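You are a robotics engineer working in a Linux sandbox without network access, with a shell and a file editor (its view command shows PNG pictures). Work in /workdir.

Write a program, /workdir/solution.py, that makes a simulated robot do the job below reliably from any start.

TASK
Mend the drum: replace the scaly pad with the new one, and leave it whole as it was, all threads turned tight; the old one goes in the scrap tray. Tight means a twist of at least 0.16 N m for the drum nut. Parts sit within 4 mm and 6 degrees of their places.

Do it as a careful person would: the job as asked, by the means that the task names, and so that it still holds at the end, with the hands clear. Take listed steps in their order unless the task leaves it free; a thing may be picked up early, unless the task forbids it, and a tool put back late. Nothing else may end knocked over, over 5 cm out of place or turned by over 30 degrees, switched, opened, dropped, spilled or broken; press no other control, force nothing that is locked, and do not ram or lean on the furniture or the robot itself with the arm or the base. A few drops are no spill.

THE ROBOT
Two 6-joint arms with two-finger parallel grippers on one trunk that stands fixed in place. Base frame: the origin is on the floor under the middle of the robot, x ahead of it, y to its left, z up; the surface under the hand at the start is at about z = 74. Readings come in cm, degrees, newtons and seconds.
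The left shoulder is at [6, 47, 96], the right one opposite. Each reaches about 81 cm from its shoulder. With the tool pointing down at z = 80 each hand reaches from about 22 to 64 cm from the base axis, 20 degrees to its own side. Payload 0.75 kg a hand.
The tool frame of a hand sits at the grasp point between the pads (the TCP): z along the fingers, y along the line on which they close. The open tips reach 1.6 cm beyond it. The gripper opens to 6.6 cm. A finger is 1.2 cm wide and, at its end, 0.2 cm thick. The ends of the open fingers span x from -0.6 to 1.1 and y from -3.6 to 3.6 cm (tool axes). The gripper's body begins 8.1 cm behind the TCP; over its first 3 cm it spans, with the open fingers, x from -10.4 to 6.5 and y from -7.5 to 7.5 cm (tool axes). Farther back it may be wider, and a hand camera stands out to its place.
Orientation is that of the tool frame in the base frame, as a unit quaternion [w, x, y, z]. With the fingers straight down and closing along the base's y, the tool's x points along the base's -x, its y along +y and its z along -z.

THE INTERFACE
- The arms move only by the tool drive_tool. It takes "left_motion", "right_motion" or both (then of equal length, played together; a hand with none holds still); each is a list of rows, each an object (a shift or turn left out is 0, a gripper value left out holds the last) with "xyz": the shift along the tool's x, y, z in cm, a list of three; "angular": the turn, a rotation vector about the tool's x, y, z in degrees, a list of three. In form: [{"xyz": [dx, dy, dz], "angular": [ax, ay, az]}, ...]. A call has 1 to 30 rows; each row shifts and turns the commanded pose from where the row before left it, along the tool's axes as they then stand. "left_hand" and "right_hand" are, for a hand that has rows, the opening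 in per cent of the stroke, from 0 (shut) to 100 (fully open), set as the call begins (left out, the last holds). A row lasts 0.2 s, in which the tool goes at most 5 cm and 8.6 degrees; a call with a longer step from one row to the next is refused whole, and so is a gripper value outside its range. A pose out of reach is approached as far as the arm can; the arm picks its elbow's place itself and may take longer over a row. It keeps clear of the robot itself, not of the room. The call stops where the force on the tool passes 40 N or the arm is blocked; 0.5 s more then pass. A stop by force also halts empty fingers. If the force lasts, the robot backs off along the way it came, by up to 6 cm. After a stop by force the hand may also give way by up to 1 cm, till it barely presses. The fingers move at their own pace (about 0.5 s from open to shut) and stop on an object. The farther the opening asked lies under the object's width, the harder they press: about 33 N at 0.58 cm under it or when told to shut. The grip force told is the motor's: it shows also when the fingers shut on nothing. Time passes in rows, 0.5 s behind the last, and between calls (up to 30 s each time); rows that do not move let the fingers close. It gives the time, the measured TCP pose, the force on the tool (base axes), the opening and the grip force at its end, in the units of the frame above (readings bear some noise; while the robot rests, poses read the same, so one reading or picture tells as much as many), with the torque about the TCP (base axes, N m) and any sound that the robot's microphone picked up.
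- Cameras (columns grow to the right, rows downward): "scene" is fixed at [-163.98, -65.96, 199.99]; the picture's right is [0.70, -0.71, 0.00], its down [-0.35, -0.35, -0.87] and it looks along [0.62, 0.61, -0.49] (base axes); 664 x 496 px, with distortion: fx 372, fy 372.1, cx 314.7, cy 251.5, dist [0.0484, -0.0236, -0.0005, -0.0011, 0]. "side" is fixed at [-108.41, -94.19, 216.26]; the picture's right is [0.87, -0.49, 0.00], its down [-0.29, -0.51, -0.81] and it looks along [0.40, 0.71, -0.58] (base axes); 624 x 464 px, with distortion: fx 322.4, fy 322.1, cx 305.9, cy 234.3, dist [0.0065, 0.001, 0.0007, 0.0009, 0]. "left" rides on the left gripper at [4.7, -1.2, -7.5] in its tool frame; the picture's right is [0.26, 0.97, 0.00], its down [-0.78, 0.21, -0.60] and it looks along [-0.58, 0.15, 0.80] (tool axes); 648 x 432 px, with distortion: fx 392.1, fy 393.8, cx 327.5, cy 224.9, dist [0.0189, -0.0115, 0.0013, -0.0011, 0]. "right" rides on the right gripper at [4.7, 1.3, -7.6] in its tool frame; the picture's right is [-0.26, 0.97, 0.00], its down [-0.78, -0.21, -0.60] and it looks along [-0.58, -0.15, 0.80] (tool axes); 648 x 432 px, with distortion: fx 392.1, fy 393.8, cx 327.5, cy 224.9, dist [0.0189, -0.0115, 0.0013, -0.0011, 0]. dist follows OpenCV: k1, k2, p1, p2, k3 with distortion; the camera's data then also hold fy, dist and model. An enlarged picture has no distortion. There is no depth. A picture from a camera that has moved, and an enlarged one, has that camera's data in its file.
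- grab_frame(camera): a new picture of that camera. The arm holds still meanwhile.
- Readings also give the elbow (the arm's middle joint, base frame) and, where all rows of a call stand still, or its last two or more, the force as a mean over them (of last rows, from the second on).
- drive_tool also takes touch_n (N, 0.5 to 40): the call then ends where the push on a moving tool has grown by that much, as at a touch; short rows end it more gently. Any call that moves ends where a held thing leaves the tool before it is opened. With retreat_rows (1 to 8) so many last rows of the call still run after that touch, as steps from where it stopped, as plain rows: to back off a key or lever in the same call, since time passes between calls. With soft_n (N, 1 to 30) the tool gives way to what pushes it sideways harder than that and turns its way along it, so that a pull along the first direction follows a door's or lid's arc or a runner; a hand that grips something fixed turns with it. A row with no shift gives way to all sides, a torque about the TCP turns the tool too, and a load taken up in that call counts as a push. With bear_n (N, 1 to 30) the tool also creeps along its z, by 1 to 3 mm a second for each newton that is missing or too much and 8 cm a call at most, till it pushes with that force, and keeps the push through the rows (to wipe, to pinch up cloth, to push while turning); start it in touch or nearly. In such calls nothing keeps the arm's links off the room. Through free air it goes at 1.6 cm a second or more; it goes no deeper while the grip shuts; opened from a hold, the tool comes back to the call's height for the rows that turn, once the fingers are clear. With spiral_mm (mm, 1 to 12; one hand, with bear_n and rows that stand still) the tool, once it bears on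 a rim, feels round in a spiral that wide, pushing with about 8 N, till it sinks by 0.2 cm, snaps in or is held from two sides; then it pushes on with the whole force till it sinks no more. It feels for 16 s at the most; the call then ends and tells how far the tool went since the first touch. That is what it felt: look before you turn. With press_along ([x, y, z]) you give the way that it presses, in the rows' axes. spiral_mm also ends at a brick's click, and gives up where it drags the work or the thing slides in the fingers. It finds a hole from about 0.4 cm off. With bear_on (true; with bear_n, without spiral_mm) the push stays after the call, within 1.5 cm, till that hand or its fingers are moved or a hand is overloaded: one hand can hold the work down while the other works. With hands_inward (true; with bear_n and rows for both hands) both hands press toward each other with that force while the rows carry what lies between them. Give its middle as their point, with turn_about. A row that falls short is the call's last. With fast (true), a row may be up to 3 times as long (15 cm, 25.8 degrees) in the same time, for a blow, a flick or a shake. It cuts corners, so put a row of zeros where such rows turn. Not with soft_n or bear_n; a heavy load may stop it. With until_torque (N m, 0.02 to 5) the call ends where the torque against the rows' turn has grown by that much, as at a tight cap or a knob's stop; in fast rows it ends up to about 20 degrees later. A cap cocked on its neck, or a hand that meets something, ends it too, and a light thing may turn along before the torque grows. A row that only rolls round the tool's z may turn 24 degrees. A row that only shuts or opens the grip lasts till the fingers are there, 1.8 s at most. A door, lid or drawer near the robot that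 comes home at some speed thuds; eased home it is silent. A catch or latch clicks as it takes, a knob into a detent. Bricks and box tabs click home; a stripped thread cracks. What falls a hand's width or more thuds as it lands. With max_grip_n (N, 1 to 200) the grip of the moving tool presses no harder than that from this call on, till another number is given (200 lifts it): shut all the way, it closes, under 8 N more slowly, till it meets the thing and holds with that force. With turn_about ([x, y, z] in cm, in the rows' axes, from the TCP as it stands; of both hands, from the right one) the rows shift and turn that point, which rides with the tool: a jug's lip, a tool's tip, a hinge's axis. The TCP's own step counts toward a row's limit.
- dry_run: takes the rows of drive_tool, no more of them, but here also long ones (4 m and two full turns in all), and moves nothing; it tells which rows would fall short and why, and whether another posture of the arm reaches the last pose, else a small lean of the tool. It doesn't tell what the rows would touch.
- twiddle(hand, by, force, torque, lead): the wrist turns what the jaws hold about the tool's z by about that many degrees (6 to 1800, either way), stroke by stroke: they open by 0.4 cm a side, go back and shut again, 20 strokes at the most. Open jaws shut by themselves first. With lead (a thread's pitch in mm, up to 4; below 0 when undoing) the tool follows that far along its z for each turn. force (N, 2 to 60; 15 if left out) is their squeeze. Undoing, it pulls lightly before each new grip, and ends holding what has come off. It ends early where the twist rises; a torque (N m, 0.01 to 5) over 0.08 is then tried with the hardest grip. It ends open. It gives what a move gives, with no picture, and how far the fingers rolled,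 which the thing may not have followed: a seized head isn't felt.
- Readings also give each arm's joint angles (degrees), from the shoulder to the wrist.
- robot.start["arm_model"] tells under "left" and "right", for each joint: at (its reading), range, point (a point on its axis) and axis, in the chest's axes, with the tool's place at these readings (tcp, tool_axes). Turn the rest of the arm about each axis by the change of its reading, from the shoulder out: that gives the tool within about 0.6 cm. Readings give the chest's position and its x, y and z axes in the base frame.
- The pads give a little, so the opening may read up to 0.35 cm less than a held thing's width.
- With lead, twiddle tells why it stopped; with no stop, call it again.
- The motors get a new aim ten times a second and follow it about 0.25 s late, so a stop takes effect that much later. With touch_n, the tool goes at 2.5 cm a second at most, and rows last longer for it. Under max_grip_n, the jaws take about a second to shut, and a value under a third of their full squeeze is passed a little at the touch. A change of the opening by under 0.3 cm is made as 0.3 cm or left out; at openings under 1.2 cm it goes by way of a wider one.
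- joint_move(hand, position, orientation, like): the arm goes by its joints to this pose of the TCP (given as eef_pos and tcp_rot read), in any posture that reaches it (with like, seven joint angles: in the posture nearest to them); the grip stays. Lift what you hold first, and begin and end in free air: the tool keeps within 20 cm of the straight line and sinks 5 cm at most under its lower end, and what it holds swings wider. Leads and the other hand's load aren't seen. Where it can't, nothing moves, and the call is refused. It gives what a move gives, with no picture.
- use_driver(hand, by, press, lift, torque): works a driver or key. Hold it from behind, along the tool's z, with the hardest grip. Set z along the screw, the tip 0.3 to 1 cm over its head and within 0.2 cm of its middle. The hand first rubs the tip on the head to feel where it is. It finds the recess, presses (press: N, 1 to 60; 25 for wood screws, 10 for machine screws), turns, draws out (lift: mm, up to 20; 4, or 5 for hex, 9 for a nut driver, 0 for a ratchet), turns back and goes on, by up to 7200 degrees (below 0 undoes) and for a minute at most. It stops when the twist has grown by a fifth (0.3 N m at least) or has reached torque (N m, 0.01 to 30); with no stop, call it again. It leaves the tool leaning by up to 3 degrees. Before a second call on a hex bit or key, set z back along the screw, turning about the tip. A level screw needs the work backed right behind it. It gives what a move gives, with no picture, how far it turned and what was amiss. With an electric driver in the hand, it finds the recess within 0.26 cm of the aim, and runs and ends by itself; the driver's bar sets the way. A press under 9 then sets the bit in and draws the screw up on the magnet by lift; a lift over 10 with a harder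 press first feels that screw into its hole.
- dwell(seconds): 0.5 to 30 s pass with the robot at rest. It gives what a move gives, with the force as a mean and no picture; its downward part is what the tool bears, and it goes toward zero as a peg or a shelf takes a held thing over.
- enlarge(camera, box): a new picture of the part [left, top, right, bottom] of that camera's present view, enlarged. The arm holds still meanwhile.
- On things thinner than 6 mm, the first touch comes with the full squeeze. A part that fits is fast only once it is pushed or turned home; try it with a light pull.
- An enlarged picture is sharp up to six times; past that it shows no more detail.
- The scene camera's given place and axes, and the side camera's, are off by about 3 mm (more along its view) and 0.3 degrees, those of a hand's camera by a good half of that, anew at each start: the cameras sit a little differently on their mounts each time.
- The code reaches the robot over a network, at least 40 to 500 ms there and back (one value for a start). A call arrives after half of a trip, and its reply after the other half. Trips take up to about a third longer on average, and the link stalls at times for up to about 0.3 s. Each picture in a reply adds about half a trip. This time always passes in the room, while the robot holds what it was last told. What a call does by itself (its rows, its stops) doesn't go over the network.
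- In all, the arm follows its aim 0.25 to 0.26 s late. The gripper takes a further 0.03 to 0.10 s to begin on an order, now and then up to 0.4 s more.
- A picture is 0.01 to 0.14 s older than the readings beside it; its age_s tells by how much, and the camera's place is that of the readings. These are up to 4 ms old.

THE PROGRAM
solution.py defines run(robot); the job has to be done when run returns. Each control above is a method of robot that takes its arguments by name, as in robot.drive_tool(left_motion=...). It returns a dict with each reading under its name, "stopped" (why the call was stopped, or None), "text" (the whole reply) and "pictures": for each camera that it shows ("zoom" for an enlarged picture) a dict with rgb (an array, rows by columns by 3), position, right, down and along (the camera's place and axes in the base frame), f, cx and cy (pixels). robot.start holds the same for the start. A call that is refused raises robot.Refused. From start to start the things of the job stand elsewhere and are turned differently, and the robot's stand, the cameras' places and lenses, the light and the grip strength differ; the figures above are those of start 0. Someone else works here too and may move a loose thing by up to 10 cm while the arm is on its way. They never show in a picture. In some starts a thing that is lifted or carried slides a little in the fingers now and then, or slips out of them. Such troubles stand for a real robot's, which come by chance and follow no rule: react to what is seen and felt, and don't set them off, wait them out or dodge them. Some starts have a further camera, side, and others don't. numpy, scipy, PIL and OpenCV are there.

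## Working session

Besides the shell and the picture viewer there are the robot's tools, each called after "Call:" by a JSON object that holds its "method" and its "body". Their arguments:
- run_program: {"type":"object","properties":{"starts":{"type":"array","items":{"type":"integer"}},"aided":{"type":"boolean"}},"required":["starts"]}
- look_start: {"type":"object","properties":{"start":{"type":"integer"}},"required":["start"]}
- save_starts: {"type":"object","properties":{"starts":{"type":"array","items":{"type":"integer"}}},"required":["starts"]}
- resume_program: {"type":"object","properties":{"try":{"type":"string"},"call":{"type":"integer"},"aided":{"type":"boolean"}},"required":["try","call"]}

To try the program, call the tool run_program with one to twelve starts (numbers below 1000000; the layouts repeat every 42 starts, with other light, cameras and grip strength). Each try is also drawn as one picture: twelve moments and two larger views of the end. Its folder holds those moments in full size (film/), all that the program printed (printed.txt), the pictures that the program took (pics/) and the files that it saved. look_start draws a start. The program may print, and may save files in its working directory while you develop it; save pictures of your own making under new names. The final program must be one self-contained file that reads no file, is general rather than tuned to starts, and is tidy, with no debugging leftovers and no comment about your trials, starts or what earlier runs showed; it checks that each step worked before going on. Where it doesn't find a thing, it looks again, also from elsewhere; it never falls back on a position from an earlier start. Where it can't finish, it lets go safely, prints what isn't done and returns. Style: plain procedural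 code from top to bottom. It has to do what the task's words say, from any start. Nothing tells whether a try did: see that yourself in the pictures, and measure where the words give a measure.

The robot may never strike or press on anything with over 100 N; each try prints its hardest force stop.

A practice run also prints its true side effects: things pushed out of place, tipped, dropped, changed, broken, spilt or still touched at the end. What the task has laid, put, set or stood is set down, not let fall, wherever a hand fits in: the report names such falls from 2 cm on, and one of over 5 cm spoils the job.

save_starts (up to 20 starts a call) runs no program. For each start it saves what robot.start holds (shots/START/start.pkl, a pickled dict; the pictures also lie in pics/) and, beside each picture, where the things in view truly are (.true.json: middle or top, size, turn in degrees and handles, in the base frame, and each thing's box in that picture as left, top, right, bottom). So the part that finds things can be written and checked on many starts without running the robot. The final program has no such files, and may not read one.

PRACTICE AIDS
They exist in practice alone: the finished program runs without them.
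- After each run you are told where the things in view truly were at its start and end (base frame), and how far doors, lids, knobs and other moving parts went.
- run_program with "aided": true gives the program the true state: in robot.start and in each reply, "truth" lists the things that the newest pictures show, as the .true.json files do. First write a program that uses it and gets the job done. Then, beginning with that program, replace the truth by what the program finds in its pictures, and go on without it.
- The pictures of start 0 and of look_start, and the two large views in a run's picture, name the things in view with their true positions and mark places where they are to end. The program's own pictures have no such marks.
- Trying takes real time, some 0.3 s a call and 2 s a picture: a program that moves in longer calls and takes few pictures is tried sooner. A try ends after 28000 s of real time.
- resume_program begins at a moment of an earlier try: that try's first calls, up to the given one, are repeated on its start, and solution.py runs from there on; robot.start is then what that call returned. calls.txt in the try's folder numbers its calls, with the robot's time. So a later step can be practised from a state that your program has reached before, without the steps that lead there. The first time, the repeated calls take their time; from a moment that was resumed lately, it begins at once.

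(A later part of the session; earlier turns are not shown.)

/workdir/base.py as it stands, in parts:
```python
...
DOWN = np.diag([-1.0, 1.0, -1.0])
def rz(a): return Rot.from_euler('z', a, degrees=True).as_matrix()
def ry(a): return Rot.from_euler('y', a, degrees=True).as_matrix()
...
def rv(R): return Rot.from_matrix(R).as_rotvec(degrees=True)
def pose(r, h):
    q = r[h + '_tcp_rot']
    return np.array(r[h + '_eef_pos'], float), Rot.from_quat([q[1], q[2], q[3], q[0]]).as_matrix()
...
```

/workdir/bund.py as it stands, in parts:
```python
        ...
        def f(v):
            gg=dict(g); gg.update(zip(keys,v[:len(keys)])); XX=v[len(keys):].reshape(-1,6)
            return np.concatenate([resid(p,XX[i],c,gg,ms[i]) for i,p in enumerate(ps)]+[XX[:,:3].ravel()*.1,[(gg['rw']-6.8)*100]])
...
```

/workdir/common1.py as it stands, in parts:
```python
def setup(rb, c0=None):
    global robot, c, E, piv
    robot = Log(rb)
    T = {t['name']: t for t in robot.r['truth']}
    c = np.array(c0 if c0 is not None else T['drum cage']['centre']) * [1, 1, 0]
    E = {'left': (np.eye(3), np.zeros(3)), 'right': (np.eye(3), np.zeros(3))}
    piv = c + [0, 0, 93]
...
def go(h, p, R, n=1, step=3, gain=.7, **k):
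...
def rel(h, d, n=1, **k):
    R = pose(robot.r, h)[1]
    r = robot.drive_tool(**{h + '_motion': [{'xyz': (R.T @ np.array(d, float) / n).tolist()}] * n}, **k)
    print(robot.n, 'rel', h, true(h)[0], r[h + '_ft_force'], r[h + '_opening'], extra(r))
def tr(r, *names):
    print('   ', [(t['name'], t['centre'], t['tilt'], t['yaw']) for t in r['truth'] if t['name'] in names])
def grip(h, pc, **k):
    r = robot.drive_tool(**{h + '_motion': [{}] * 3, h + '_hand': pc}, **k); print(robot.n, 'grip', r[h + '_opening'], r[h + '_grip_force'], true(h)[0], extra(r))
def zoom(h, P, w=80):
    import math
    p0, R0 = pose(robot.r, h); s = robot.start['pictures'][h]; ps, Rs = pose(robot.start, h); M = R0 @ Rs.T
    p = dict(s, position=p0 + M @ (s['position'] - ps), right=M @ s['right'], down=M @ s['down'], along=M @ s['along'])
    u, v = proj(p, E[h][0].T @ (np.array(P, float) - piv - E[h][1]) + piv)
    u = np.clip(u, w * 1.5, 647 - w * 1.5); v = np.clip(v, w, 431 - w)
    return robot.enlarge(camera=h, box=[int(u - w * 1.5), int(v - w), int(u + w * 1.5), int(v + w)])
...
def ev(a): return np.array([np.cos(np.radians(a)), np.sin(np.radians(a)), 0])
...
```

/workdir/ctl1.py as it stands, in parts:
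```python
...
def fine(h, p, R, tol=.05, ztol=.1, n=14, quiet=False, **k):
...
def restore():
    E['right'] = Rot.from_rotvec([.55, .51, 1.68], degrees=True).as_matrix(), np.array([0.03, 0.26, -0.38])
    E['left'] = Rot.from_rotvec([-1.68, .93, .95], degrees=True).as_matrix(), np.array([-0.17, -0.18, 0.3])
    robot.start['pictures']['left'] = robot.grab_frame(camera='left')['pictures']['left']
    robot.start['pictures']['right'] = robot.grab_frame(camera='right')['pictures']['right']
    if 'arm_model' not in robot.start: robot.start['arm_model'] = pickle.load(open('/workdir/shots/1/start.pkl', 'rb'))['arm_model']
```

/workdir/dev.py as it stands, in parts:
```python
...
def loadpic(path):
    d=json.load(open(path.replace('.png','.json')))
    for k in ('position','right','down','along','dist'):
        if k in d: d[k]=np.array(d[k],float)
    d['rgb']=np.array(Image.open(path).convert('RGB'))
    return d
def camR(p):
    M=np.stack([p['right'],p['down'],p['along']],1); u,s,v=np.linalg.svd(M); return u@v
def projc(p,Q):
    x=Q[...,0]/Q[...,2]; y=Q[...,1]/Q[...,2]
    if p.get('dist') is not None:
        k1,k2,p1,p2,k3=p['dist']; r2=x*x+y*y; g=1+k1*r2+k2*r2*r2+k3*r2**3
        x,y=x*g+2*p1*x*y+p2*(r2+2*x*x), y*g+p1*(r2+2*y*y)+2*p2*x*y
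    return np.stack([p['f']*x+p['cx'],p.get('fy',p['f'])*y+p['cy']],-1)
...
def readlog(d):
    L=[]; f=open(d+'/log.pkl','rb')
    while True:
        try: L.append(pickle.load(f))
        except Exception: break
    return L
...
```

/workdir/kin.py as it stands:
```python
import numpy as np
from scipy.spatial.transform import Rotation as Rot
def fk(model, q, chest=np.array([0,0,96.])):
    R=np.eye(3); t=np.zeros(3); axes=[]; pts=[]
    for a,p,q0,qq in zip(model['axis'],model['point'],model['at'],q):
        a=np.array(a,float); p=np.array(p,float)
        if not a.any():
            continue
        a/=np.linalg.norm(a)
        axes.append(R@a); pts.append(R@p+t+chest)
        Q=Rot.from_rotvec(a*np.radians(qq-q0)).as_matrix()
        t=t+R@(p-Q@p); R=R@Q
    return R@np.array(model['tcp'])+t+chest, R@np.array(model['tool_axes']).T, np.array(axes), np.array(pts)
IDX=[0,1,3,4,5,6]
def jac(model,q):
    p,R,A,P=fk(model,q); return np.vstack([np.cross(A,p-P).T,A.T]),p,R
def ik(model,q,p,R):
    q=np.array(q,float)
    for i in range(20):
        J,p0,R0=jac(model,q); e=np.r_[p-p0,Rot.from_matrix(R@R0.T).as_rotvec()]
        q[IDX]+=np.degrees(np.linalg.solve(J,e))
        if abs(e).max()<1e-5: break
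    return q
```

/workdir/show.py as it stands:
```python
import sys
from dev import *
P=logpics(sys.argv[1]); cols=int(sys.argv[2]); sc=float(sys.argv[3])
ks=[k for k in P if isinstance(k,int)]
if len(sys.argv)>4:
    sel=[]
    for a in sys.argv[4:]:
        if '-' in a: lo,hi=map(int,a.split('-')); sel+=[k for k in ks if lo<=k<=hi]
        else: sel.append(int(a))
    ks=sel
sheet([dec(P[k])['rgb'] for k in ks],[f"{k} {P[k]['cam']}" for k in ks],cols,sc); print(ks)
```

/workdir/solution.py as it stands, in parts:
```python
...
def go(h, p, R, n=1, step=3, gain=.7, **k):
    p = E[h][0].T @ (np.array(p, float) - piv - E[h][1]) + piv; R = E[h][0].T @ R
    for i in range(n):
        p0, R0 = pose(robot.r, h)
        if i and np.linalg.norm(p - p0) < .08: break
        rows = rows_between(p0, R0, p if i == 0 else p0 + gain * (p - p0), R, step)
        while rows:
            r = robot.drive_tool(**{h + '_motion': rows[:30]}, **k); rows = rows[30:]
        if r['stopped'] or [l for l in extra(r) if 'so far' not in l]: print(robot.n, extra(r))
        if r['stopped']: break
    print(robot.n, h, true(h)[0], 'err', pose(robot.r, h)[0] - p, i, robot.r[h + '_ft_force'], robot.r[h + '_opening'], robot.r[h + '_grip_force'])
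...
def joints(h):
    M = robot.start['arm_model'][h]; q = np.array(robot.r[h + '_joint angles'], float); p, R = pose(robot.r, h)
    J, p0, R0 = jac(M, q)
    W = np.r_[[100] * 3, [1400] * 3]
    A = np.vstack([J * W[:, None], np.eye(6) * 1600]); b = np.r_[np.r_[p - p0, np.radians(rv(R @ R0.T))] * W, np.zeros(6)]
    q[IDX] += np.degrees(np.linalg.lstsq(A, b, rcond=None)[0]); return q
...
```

View /workdir/tmp/m.png

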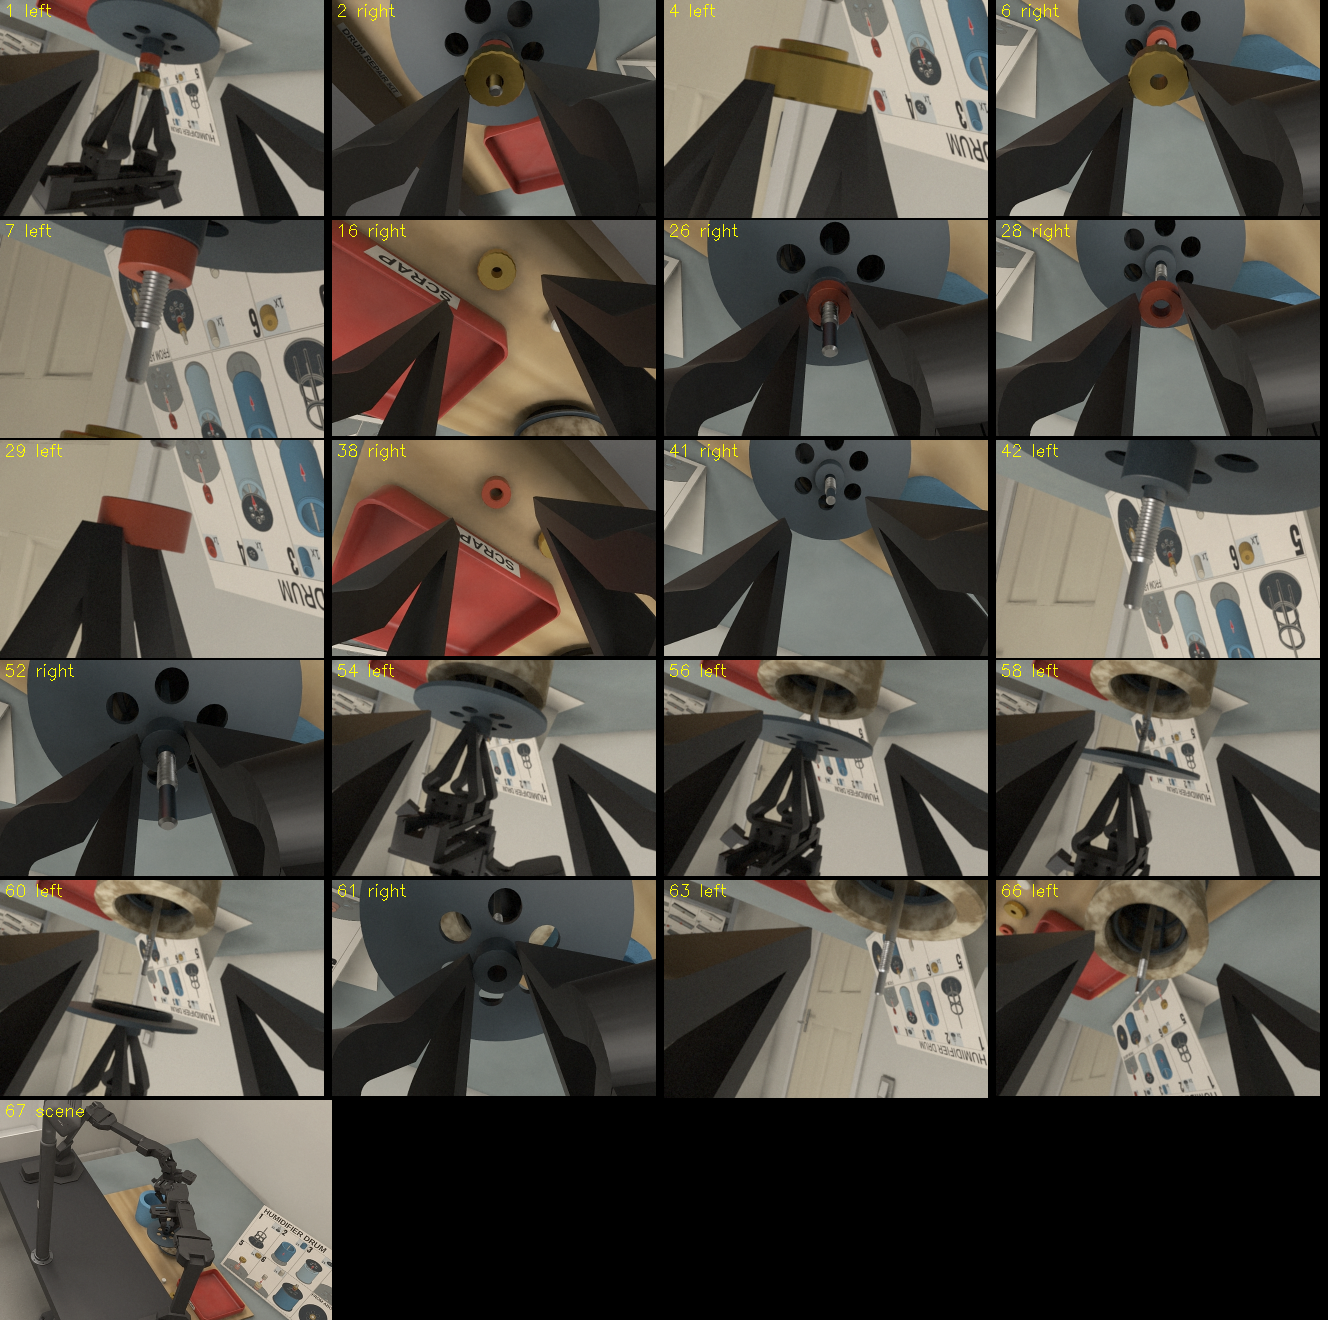

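View /workdir/runs/012_start1/film.png

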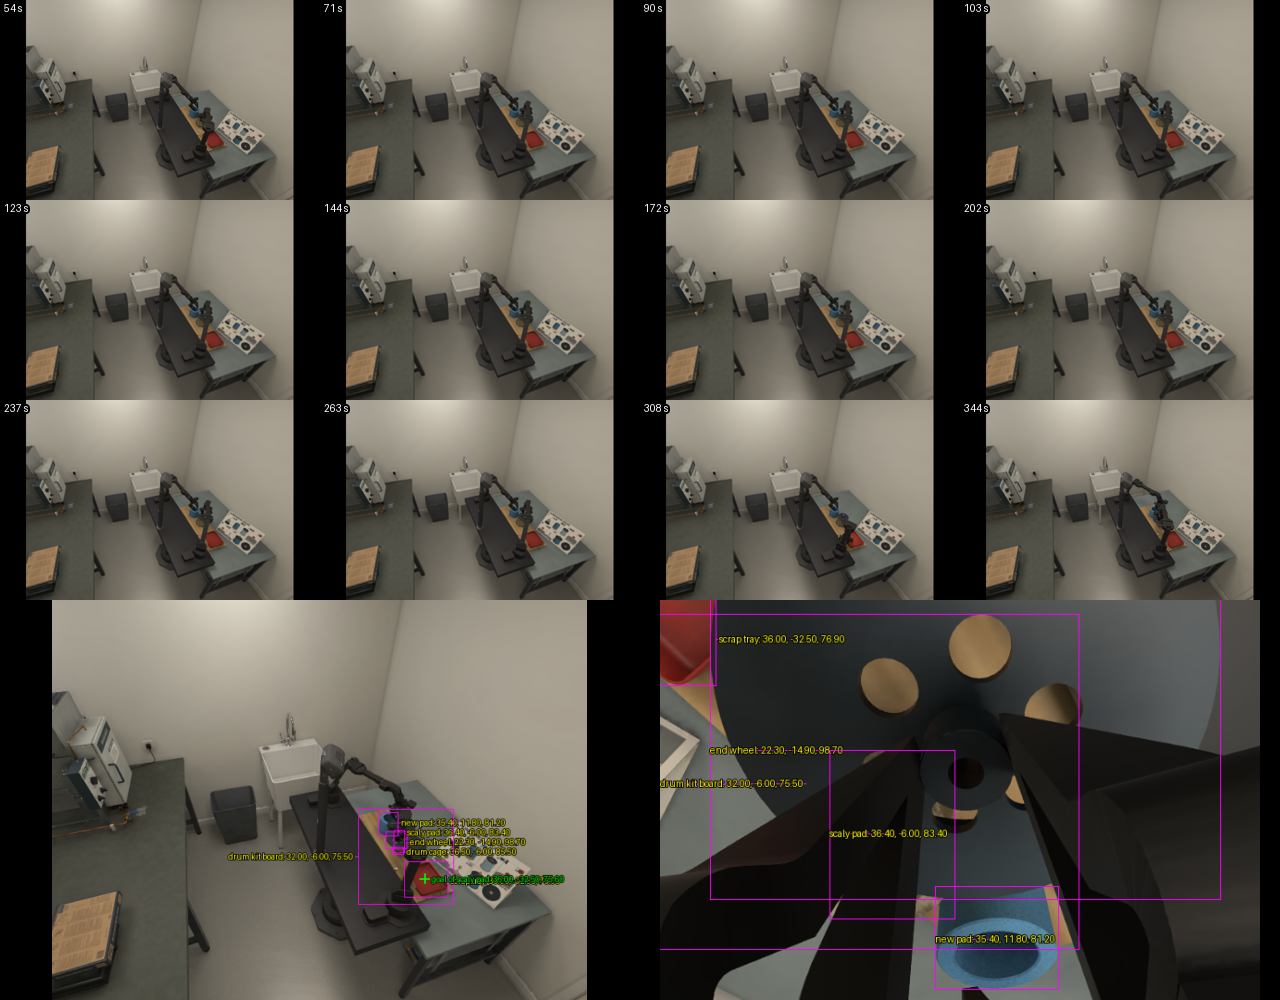

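```bash
cd /workdir && cat > top.py <<'E'
import sys
from dev import *
def top(p,z,x0=-10,x1=100,y0=-90,y1=90,s=3):
    X,Y=np.meshgrid(np.arange(x1,x0,-1/s),np.arange(y1,y0,-1/s),indexing='ij')
    P=np.stack([X,Y,0*X+z],-1); Q=(P-p['position'])@camR(p); uv=projc(p,Q).astype(np.float32)
    uv[Q[...,2]<1]=-9
    im=cv2.remap(p['rgb'],uv[...,0],uv[...,1],cv2.INTER_CUBIC)
    im=(255*(im/255)**.7).astype(np.uint8)
    for x in range(0,x1,20):
        for y in range(-80,81,20):
            cv2.circle(im,(int((y1-y)*s),int((x1-x)*s)),2,(255,255,0) if y or x else (255,0,0),-1)
    return im
if __name__=='__main__':
    R=[]
    for s in sys.argv[1:]:
        R.append(np.hstack([top(loadpic(f'shots/{s}/pics/000_{c}.png'),74) for c in ('scene','side')]))
    Image.fromarray(np.vstack(R)).save('tmp/m.png')
E
python top.py 0 1 26 31
```

```text
(no output)
```

View /workdir/tmp/m.png

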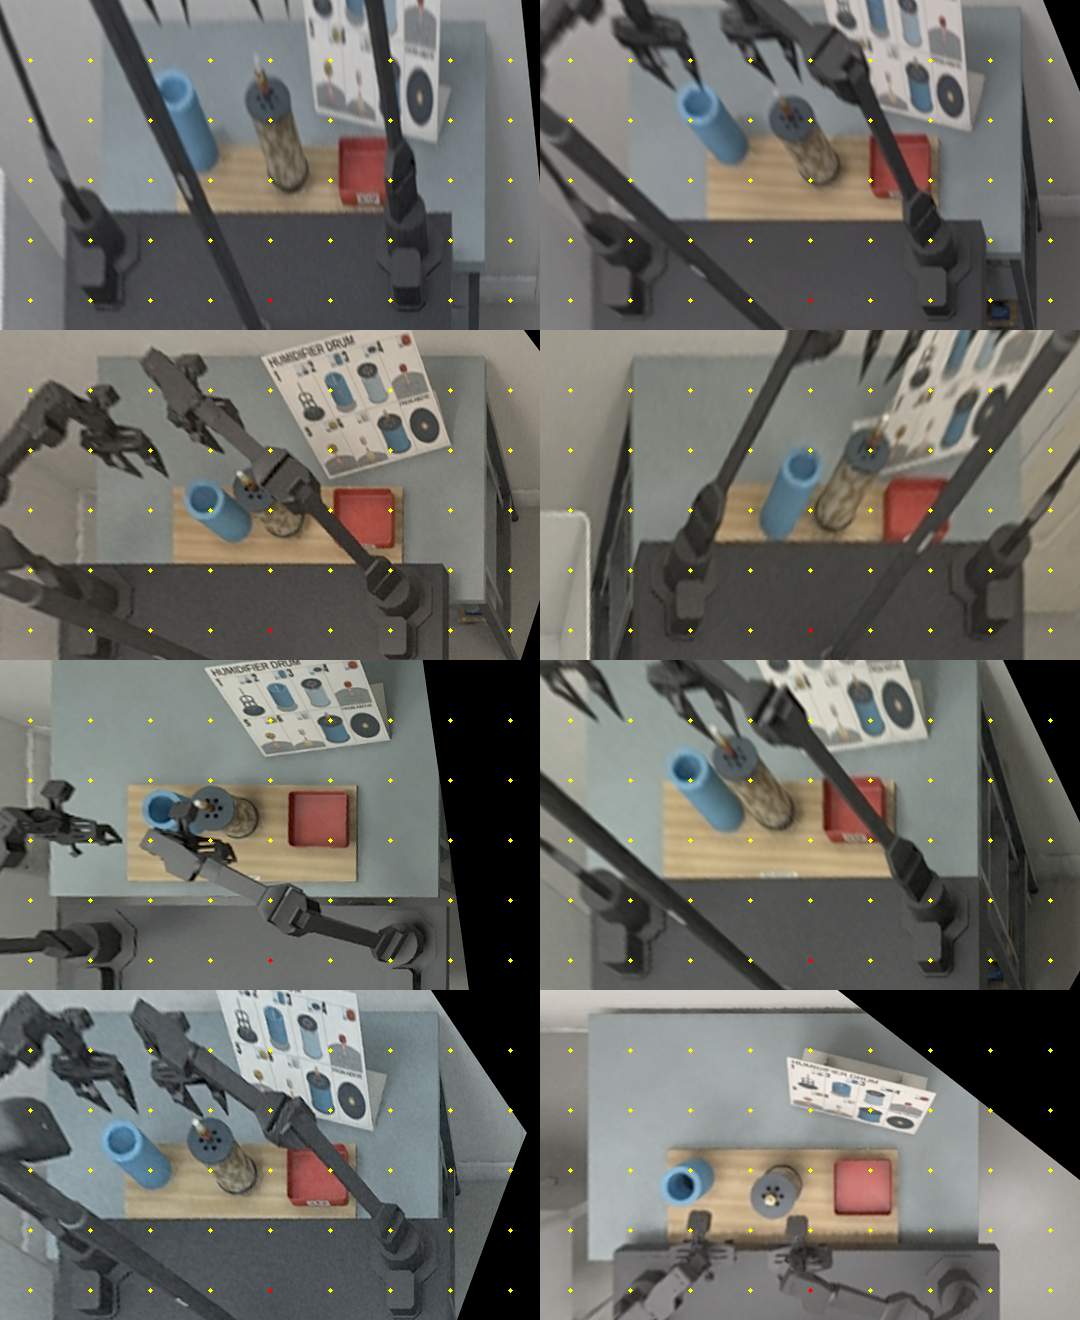

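```bash
cd /workdir && cat > exp1.py <<'E'
def run(rb):
    setup(rb, [36.5, -6, 0]); restore()
    h = 'right'
    P = np.array([36, -58, 74 + 3.2]); R = rz(-20) @ DOWN
    go(h, P + [0, 0, 22], R); go(h, P + 3 * Z, R); fine(h, P + .5 * Z, R, .15, .2); rel(h, [0, 0, -1.2], 3)
    tr(robot.grab_frame(camera=h), 'end wheel')
    grip(h, 70); rel(h, [0, 0, 9], 3); tr(robot.grab_frame(camera=h), 'end wheel')
    go(h, P + [0, 0, 25], R)
    go('left', c + 101 * Z - 14 * ev(-60), rz(-60) @ ry(-35) @ DOWN)
    az = 53; R = rz(az) @ ry(-35) @ DOWN; G = c + 5.25 * ev(az - 90)
    go(h, G + 99 * Z - 5 * ev(az), rz(az) @ DOWN); robot.grab_frame(camera=h)
    go(h, G + 95 * Z - 3 * ev(az), R); robot.grab_frame(camera=h)
    fine(h, G + 92 * Z, R, .15, .2, right_hand=60); robot.grab_frame(camera=h)
    fine(h, G + 88.6 * Z, R, .15, .2); robot.grab_frame(camera=h)
    grip(h, 0, max_grip_n=20); tr(robot.grab_frame(camera=h), 'scaly pad', 'drum cage')
    for k in range(7):
        rel(h, [0, 0, 3], 6); tr(robot.grab_frame(camera='left'), 'drum cage', 'scaly pad')
    robot.grab_frame(camera=h)
E
cat base.py kin.py vis0.py common1.py ctl1.py exp1.py > solution.py; tail -2 runs/012_start1/calls.txt
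```

```text
272 344.2 s grab_frame
273 344.3 s enlarge
```

Call:
{"method": "resume_program", "body": {"try": "012_start1", "call": 273, "aided": true}}

```text
start 1: the program ran to its end; ended at 392 s after 41 calls; force stops 0; side effects: dr pad old is still touched; picture: runs/013_start1/film.png
truly, at the start (base frame, cm): new pad middle [35.4, 11.8, 81.2], turned -90.0 degrees; end wheel middle [36.5, -6.0, 90.0], turned -90.0 degrees; thrust collar middle [36.5, -6.0, 91.9], turned -90.0 degrees; drum nut middle [36.5, -6.0, 93.1], turned -90.0 degrees; axle bush middle [36.5, -6.0, 95.0], turned -90.0 degrees; scaly pad middle [36.5, -6.0, 83.4], turned -90.0 degrees; scrap top [36.0, -32.5, 75.6], turned -90.0 degrees; drum cage middle [36.5, -6.0, 85.5], turned -90.0 degrees; drum kit board middle [32.0, -6.0, 75.5], turned -90.0 degrees; scrap tray middle [36.0, -32.5, 76.9], turned -90.0 degrees
truly, at the end (base frame, cm): new pad middle [35.4, 11.8, 81.2], turned -90.0 degrees; end wheel middle [35.3, -58.8, 75.4], turned -164.0 degrees; thrust collar middle [23.0, -34.8, 75.7], turned -90.0 degrees; drum nut middle [23.1, -28.0, 75.9], turned -2.0 degrees; axle bush middle [23.2, -20.8, 76.1], turned -90.0 degrees; scaly pad middle [36.2, -6.6, 102.8], turned -88.0 degrees; scrap top [36.0, -32.5, 75.6], turned -90.0 degrees; drum cage middle [36.5, -6.0, 85.5], turned -89.0 degrees; drum kit board middle [32.0, -6.0, 75.5], turned -90.0 degrees; scrap tray middle [36.0, -32.5, 76.9], turned -90.0 degrees
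3 right [ 35.85 -57.26  98.26] err [-0.12  0.74 -0.95] 0 [-4.0, 1.0, -1.7] 2.24 32.7
4 right [ 36.83 -58.22  80.98] err [ 0.82 -0.24  0.79] 0 [0.9, 0.1, -0.1] 2.24 33.2
7 fine right [ 35.96 -58.1   77.7 ] 0.82/-3.29 0.44/0.45 0.23/0.03 0.11/0.00 [0.04 0.2  0.33]
8 rel right [ 36.35 -58.25  77.24] [-1.6, 0.6, 0.5] 2.24 []
    [('end wheel', [35.2, -58.7, 75.8], 2, -164.0)]
10 grip 4.64 0.1 [ 36.42 -58.28  77.16] []
11 rel right [ 35.76 -58.24  85.37] [-0.2, 0.7, -2.8] 4.64 []
    [('end wheel', [35.3, -58.8, 75.4], 0, -164.0)]
13 right [ 35.92 -58.2  102.02] err [-0.08 -0.2  -0.18] 0 [-0.1, -0.7, -2.3] 4.64 0.0
14 left [ 29.59   6.03 100.66] err [ 0.09 -0.09 -0.34] 0 [3.5, -2.9, -0.4] 6.56 0.1
15 right [ 37.75 -13.24  98.65] err [ 0.07 -0.09 -0.35] 0 [-4.4, -2.9, -1.8] 4.64 0.0
17 right [ 38.95 -11.4   94.58] err [ 0.08  0.15 -0.42] 0 [3.0, 3.6, -0.2] 4.64 0.0
20 fine right [40.77 -9.11 92.1 ] 2.83/-2.59 0.48/-0.19 0.09/-0.10 [-0.02  0.16 -0.95]
23 fine right [40.72 -9.2  88.71] 0.09/-3.50 0.10/-0.34 0.05/-0.11 [ 0.2  -0.52 -0.16]
25 grip 1.88 18.1 [40.36 -8.97 88.6 ] []
    [('scaly pad', [36.4, -6.1, 83.5], 1, -86.0), ('drum cage', [36.5, -6.1, 85.6], 1, -88.0)]
27 rel right [40.22 -9.59 89.66] [0.9, 0.5, -6.0] 1.84 []
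    [('scaly pad', [36.3, -6.5, 84.7], 3, -88.0), ('drum cage', [36.3, -6.7, 85.9], 4, -90.0)]
29 rel right [40.21 -9.76 92.58] [1.2, 0.5, -5.7] 1.84 []
    [('scaly pad', [36.2, -6.6, 87.6], 3, -88.0), ('drum cage', [36.3, -6.6, 85.8], 4, -90.0)]
31 rel right [40.28 -9.8  95.53] [0.0, 0.8, -5.0] 1.84 []
    [('scaly pad', [36.2, -6.7, 90.5], 2, -87.0), ('drum cage', [36.3, -6.5, 85.7], 3, -90.0)]
33 rel right [40.28 -9.84 98.98] [-1.0, -0.9, -3.8] 1.52 []
    [('scaly pad', [36.2, -6.7, 94.1], 2, -87.0), ('drum cage', [36.5, -6.0, 85.5], 0, -89.0)]
35 rel right [ 40.28  -9.87 101.79] [-0.7, 0.3, -3.9] 1.04 []
    [('scaly pad', [36.3, -6.7, 96.9], 3, -88.0), ('drum cage', [36.5, -6.1, 85.5], 1, -89.0)]
37 rel right [ 40.09  -9.92 104.54] [-0.9, 0.4, -3.8] 0.96 []
    [('scaly pad', [36.1, -6.7, 99.6], 3, -88.0), ('drum cage', [36.6, -6.1, 85.6], 1, -89.0)]
39 rel right [ 40.27  -9.9  107.74] [-0.8, -0.5, -2.7] 0.92 []
    [('scaly pad', [36.2, -6.6, 102.8], 3, -88.0), ('drum cage', [36.5, -6.0, 85.5], 0, -89.0)]
```

```bash
cd /workdir && python show.py runs/013_start1 4 .5
```

```text
[1, 2, 9, 12, 16, 18, 21, 24, 26, 28, 30, 32, 34, 36, 38, 40, 41]
```

View /workdir/tmp/m.png

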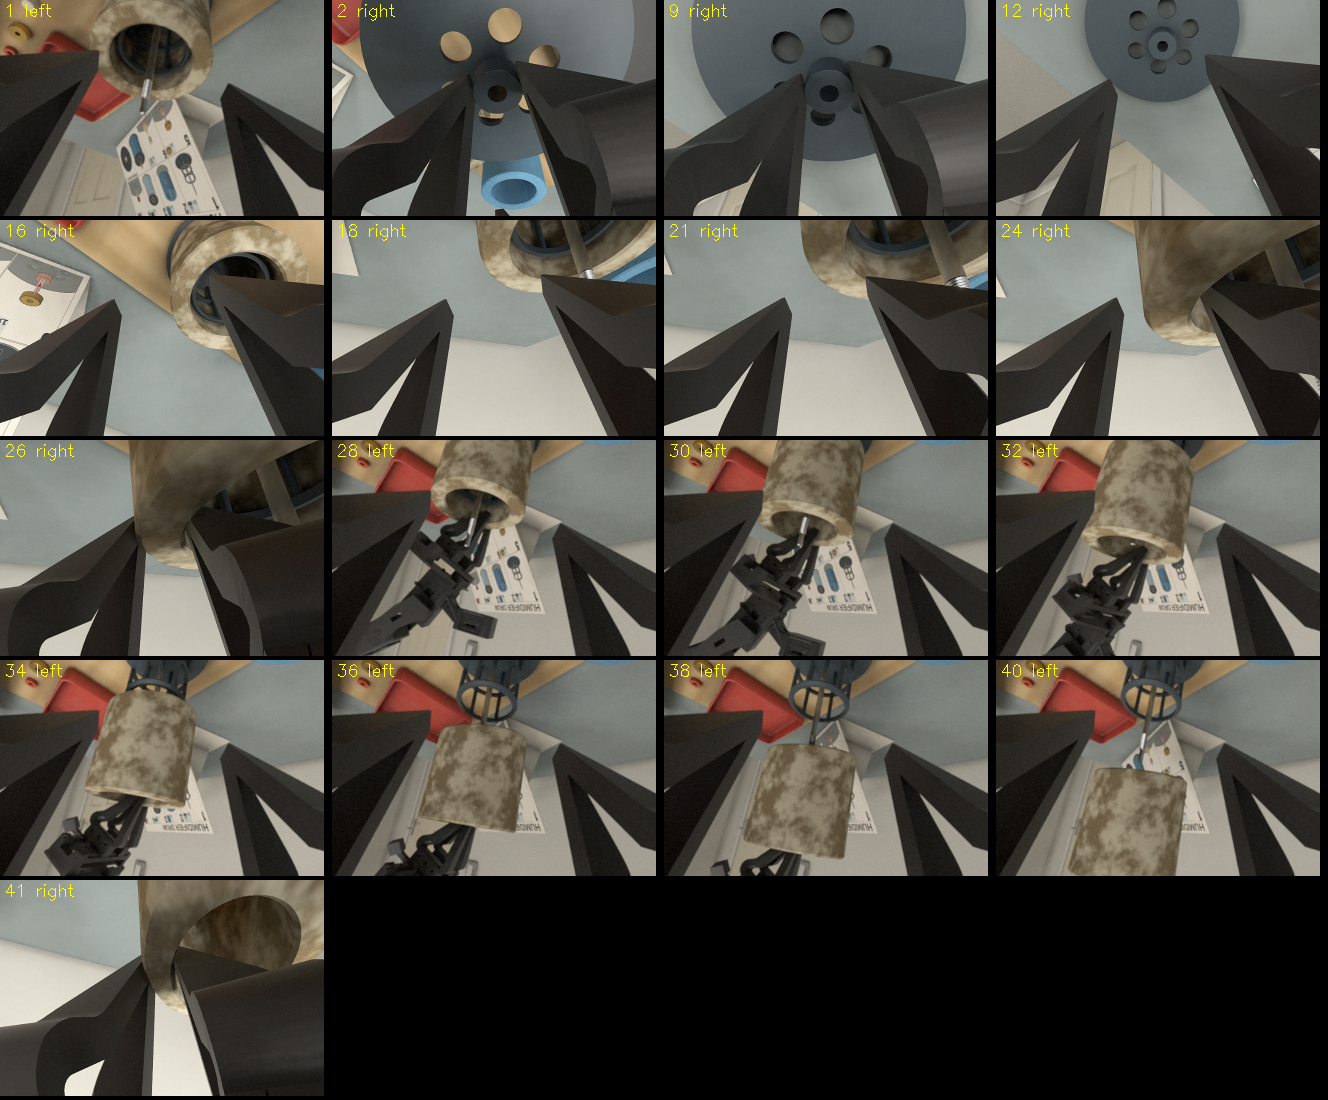

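```bash
cd /workdir && cat > an3.py <<'E'
import sys
from dev import *
from kin import *
from base import pose, rv
import matplotlib; matplotlib.use('Agg'); import matplotlib.pyplot as plt
def joints(M,r,h):
    q = np.array(r[h + '_joint angles'], float); p, R = pose(r, h)
    J, p0, R0 = jac(M, q)
    W = np.r_[[100] * 3, [1400] * 3]
    A = np.vstack([J * W[:, None], np.eye(6) * 1600]); b = np.r_[np.r_[p - p0, np.radians(rv(R @ R0.T))] * W, np.zeros(6)]
    q[IDX] += np.degrees(np.linalg.lstsq(A, b, rcond=None)[0]); return q
def track(d,h):
    L=readlog(d); M=L[0][3]['arm_model'][h]; p,R=pose(L[0][3],h); q0=joints(M,L[0][3],h); out=[]
    for n,name,k,r in L[1:]:
        if name in ('twiddle','joint_move'): p,R=pose(r,h)
        if name!='drive_tool' or h+'_motion' not in k: continue
        for row in k[h+'_motion']:
            p=p+R@np.array(row.get('xyz',[0,0,0.])); R=R@Rot.from_rotvec(row.get('angular',[0,0,0.]),degrees=True).as_matrix()
        q=joints(M,r,h); qc=ik(M,q,p,R)
        out.append((n,(qc-q)[IDX],(q-q0)[IDX],q[IDX])); q0=q
    return out
if __name__=='__main__':
    fig,ax=plt.subplots(6,len(sys.argv)-1,figsize=(16,13),squeeze=False)
    for i,d in enumerate(sys.argv[1:]):
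        o=track('runs/'+d,'right'); n=np.array([a[0] for a in o]); e=np.array([a[1] for a in o]); m=np.array([a[2] for a in o])
        for j in range(6):
            ax[j,i].plot(n,e[:,j],'-',c='.8'); ax[j,i].scatter(n,e[:,j],c=np.where(m[:,j]>.08,'r',np.where(m[:,j]<-.08,'b','k')),s=np.clip(abs(m[:,j])*20,5,40),zorder=3); ax[j,i].grid()
    plt.tight_layout(); plt.savefig('tmp/m.png',dpi=90)
E
python an3.py 011_start1 012_start1 013_start1; head -c 1500 runs/010_start2/printed.txt; tail -30 runs/010_start2/solution.py
```

```text
1 left [ 28.1   27.99 110.08] err [ 0.1  -0.01  0.08] 0 [3.0, -2.4, 1.9] 6.6 0.1
2 right [ 34.67  -8.69 100.05] err [-0.04 -0.28  0.05] 0 [-3.1, -4.3, -1.2] 6.6 0.0
53 right [ 28.39 -22.37  96.25] err [-0.11  0.63  0.25] 0 [3.5, 2.8, 1.2] 6.6 0.1
def grip(h, pc, **k):
    r = robot.drive_tool(**{h + '_motion': [{}] * 3, h + '_hand': pc}, **k); print(robot.n, 'grip', r[h + '_opening'], r[h + '_grip_force'], true(h)[0], extra(r))
def zoom(h, P, w=80):
    import math
    p0, R0 = pose(robot.r, h); s = robot.start['pictures'][h]; ps, Rs = pose(robot.start, h); M = R0 @ Rs.T
    p = dict(s, position=p0 + M @ (s['position'] - ps), right=M @ s['right'], down=M @ s['down'], along=M @ s['along'])
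    u, v = proj(p, E[h][0].T @ (np.array(P, float) - piv - E[h][1]) + piv)
    u = np.clip(u, w * 1.5, 647 - w * 1.5); v = np.clip(v, w, 431 - w)
    return robot.enlarge(camera=h, box=[int(u - w * 1.5), int(v - w), int(u + w * 1.5), int(v + w)])
def calib(h):
    x, e = fitwheel(robot.grab_frame(camera=h)['pictures'][h], c); print('fit', h, x, e)
    E[h] = Rot.from_rotvec(x[3:], degrees=True).as_matrix(), x[:3]
def ev(a): return np.array([np.cos(np.radians(a)), np.sin(np.radians(a)), 0])
Z = np.array([0, 0, 1.])
def run(rb):
    setup(rb)
    d = {h: np.hypot(*(c[:2] - [6, y])) for h, y in (('left', 47), ('right', -47))}
    h = min(d, key=d.get); sg = 1 if h == 'right' else -1; o = 'left' if h == 'right' else 'right'
    az = np.degrees(np.arctan2(c[1] + 47 * sg, c[0] - 6)); M = rb.start['arm_model'][h]
    go(o, [28, 28 * sg, 110], DOWN)
    rng = np.random.default_rng(0); data = []
    for P, R in ((c + [0, 0, 100.] - 3 * ev(az), rz(az) @ ry(-5) @ DOWN), (c + [-8, -17 * sg, 96.], rz(az) @ DOWN)):
        go(h, P, R)
        qc = ik(M, robot.r[h + '_joint angles'], P, R); q0 = qc.copy(); st = [P.copy(), R.copy()]
        for i in range(50):
            qc = qc.copy(); qc[IDX] += rng.normal(0, 1, 6) * rng.choice([.1, .3, .6], 6) - .15 * (qc - q0)[IDX]
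            p1, R1 = fk(M, qc)[:2]
            r = robot.drive_tool(**{h + '_motion': [{'xyz': (st[1].T @ (p1 - st[0])).tolist(), 'angular': rv(st[1].T @ R1).tolist()}, {}]}); st[:] = p1, R1
            data.append((qc, r[h + '_joint angles'], pose(r, h), r['clock'], r[h + '_ft_force'], r[h + '_wrist_torque']))
    pickle.dump((M, data), open('walk.pkl', 'wb'))Traceback (most recent call last):
  File "/workdir/an3.py", line 5, in <module>
    import matplotlib; matplotlib.use('Agg'); import matplotlib.pyplot as plt
    ^^^^^^^^^^^^^^^^^
ModuleNotFoundError: No module named 'matplotlib'
```

View /workdir/tmp/m.png

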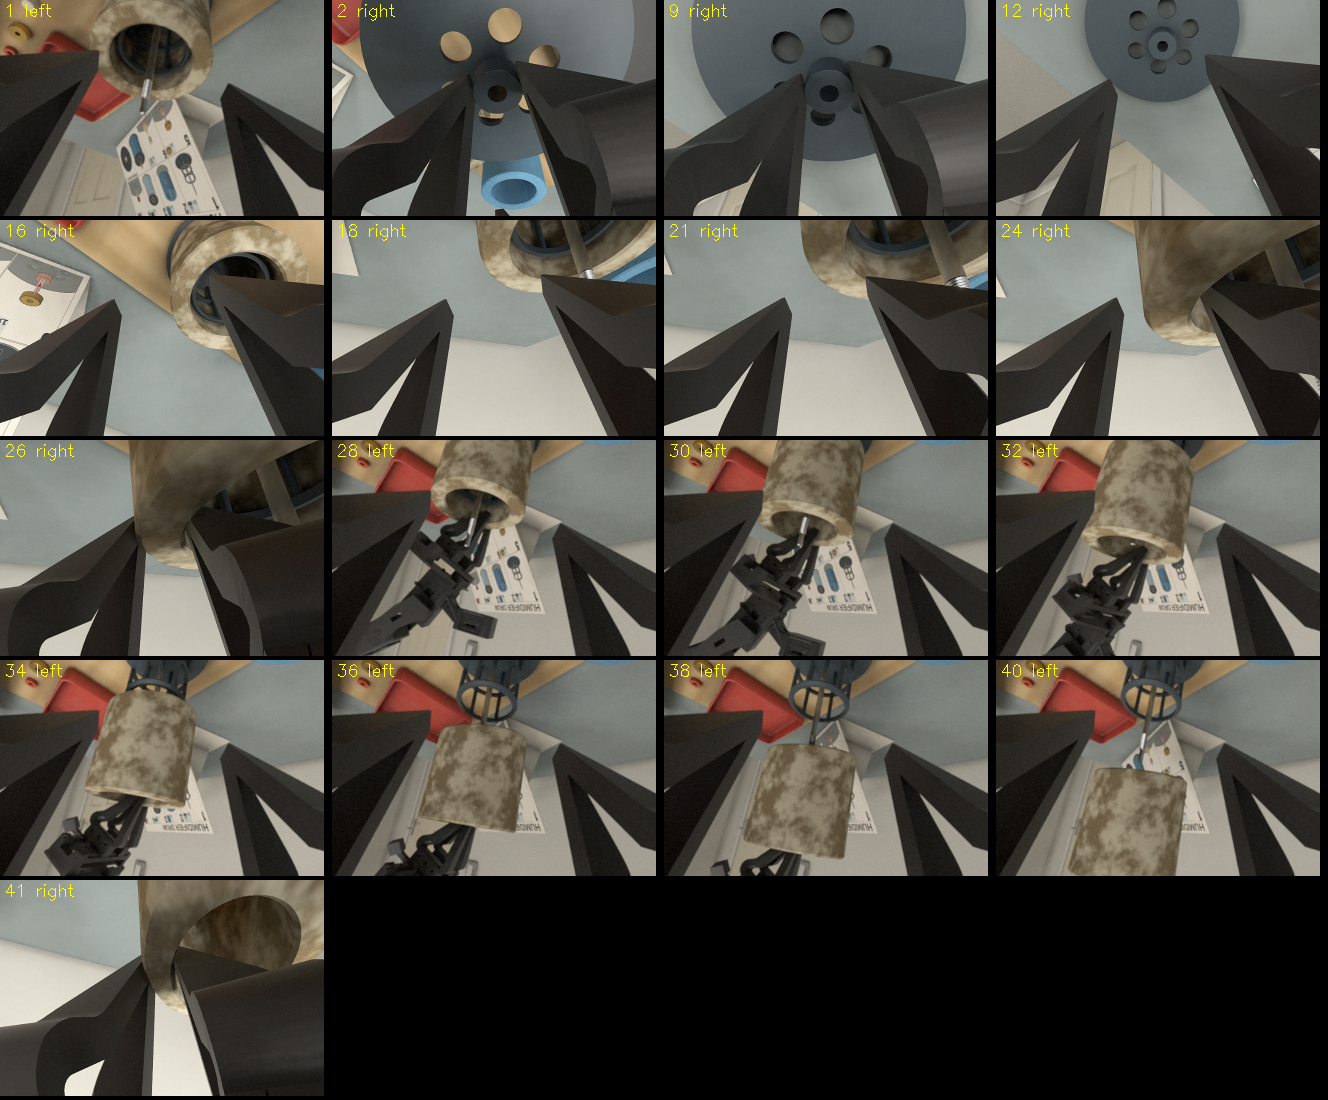

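```bash
cd /workdir && cat >> dev.py <<'E'
def plot(x,y,col=None,w=500,h=200,yl=None,title='',line=True):
    im=np.full((h,w,3),255,np.uint8); x=np.array(x,float); y=np.array(y,float)
    lo,hi=yl or (y.min()-1e-6,y.max()+1e-6); X=((x-x.min())/(np.ptp(x)+1e-9)*(w-50)+40).astype(int); f=lambda y:(h-10-(np.array(y)-lo)/(hi-lo)*(h-20)).astype(int); Y=f(y)
    st=10**np.floor(np.log10((hi-lo)/2)); st*=5 if (hi-lo)/st>12 else 2 if (hi-lo)/st>7 else 1
    for t in np.arange(np.ceil(lo/st)*st,hi,st): cv2.line(im,(35,int(f(t))),(w,int(f(t))),(225,225,225)); cv2.putText(im,'%.3g'%round(t,6),(0,int(f(t))+4),0,.35,(0,0,0))
    if line: cv2.polylines(im,[np.stack([X,Y],1).astype(np.int32)],False,(190,190,190))
    for i in range(len(x)): cv2.circle(im,(int(X[i]),int(Y[i])),2,(0,0,0) if col is None else col[i],-1)
    cv2.putText(im,title+' x %.3g..%.3g'%(x.min(),x.max()),(50,10),0,.4,(0,120,0)); return im
E
python - <<'E'
import re
s=open('/workdir/an3.py').read()
s=s.replace("import matplotlib; matplotlib.use('Agg'); import matplotlib.pyplot as plt\n","")
s=s[:s.index("if __name__")]+'''if __name__=='__main__':
    C=[]
    for d in sys.argv[1:]:
        o=track('runs/'+d,'right'); n=np.array([a[0] for a in o]); e=np.array([a[1] for a in o]); m=np.array([a[2] for a in o])
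        C.append(np.vstack([plot(n,e[:,j],[(255,0,0) if v>.08 else (0,0,255) if v<-.08 else (0,0,0) for v in m[:,j]],title=d+' j%d'%j) for j in range(6)]))
    Image.fromarray(np.hstack(C)).save('tmp/m.png')
'''
open('/workdir/an3.py','w').write(s)
E
python an3.py 011_start1 012_start1 010_start2
```

```text
(no output)
```

View /workdir/tmp/m.png

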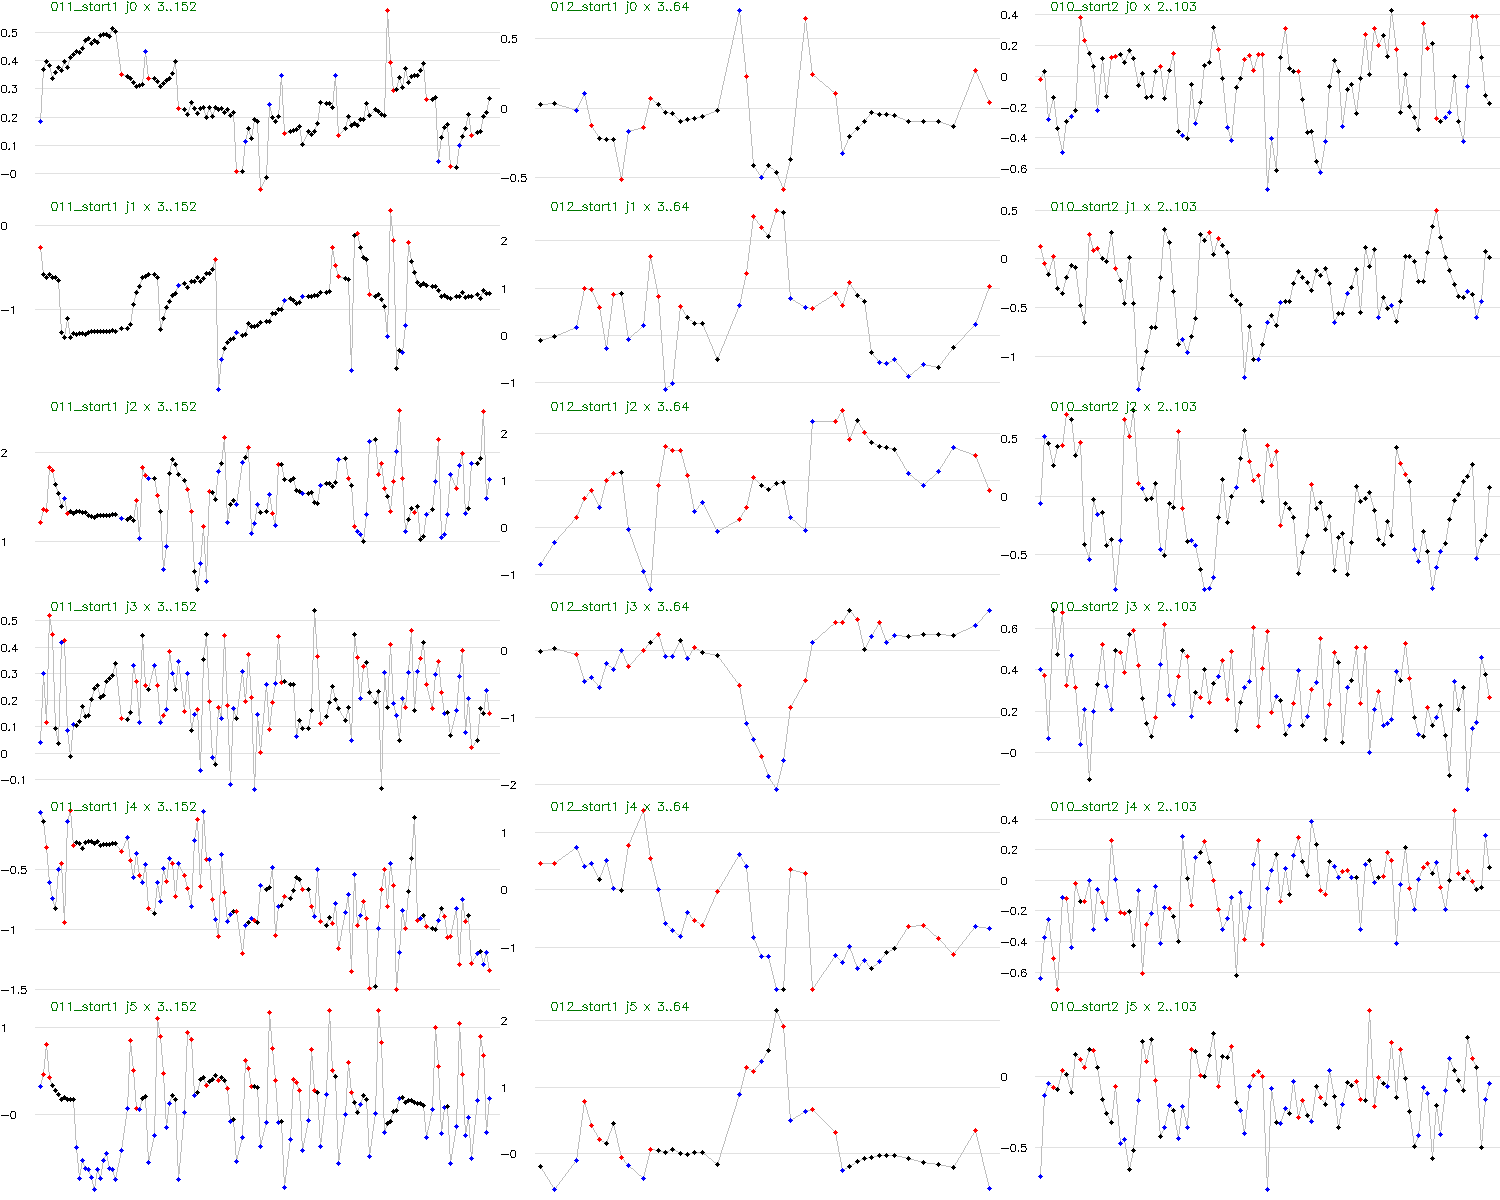

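```bash
cd /workdir && cat > exp1.py <<'E'
def run(rb):
    setup(rb, [36.5, -6, 0]); restore()
    h = 'right'; az = 53
    rel(h, [0, 0, 2], 2); zoom('left', c + 92 * Z, 144)
    T = c + [-.5, -26.5, 0]; az = 26; R = rz(az) @ ry(-35) @ DOWN; G = T + 5.25 * ev(az - 90)
    go(h, G + 109 * Z, R); go(h, G + 90 * Z, R); fine(h, G + 87.5 * Z, R, .2, .3); tr(robot.grab_frame(camera=h), 'scaly pad')
    for k in range(4): rel(h, [0, 0, -.6], 2)
    tr(robot.grab_frame(camera=h), 'scaly pad')
    grip(h, 60); rel(h, -6 * R[:, 2], 4); rel(h, [0, 0, 14], 4); tr(robot.grab_frame(camera=h), 'scaly pad')
    go(h, c + 103 * Z - 3 * ev(53), rz(53) @ DOWN); robot.grab_frame(camera=h)
    go(h, c + 101 * Z - 18 * ev(53), rz(53) @ ry(-35) @ DOWN); robot.grab_frame(camera=h)
    h = 'left'; N = np.array([35.4, 11.8, 0]); az = -50
    go(h, N + 103 * Z - 3 * ev(az), rz(az) @ DOWN); robot.grab_frame(camera=h)
    R = rz(az) @ ry(-35) @ DOWN; G = N + 5.25 * ev(az - 90)
    go(h, G + 92 * Z - 3 * ev(az), R, left_hand=60); fine(h, G + 89.5 * Z - 2 * ev(az), R, .2, .3); fine(h, G + 86.4 * Z, R, .15, .2); robot.grab_frame(camera=h)
    grip(h, 0, max_grip_n=12); tr(robot.grab_frame(camera=h), 'new pad'); robot.grab_frame(camera='right')
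    go(h, G + 110 * Z, R); tr(robot.grab_frame(camera=h), 'new pad')
    az = -60; R = rz(az) @ ry(-35) @ DOWN; G = c + 5.25 * ev(az - 90)
    go(h, G + 109.5 * Z, R); fine(h, G + 108.5 * Z, R, .15, .2);  tr(robot.grab_frame(camera='right'), 'new pad', 'drum cage'); robot.grab_frame(camera=h)
    fine(h, G + 101 * Z, R, .1, .2);  tr(robot.grab_frame(camera='right'), 'new pad', 'drum cage'); robot.grab_frame(camera=h)
E
cat base.py kin.py vis0.py common1.py ctl1.py exp1.py > solution.py; tail -1 runs/013_start1/calls.txt
```

```text
314 391.5 s grab_frame
```

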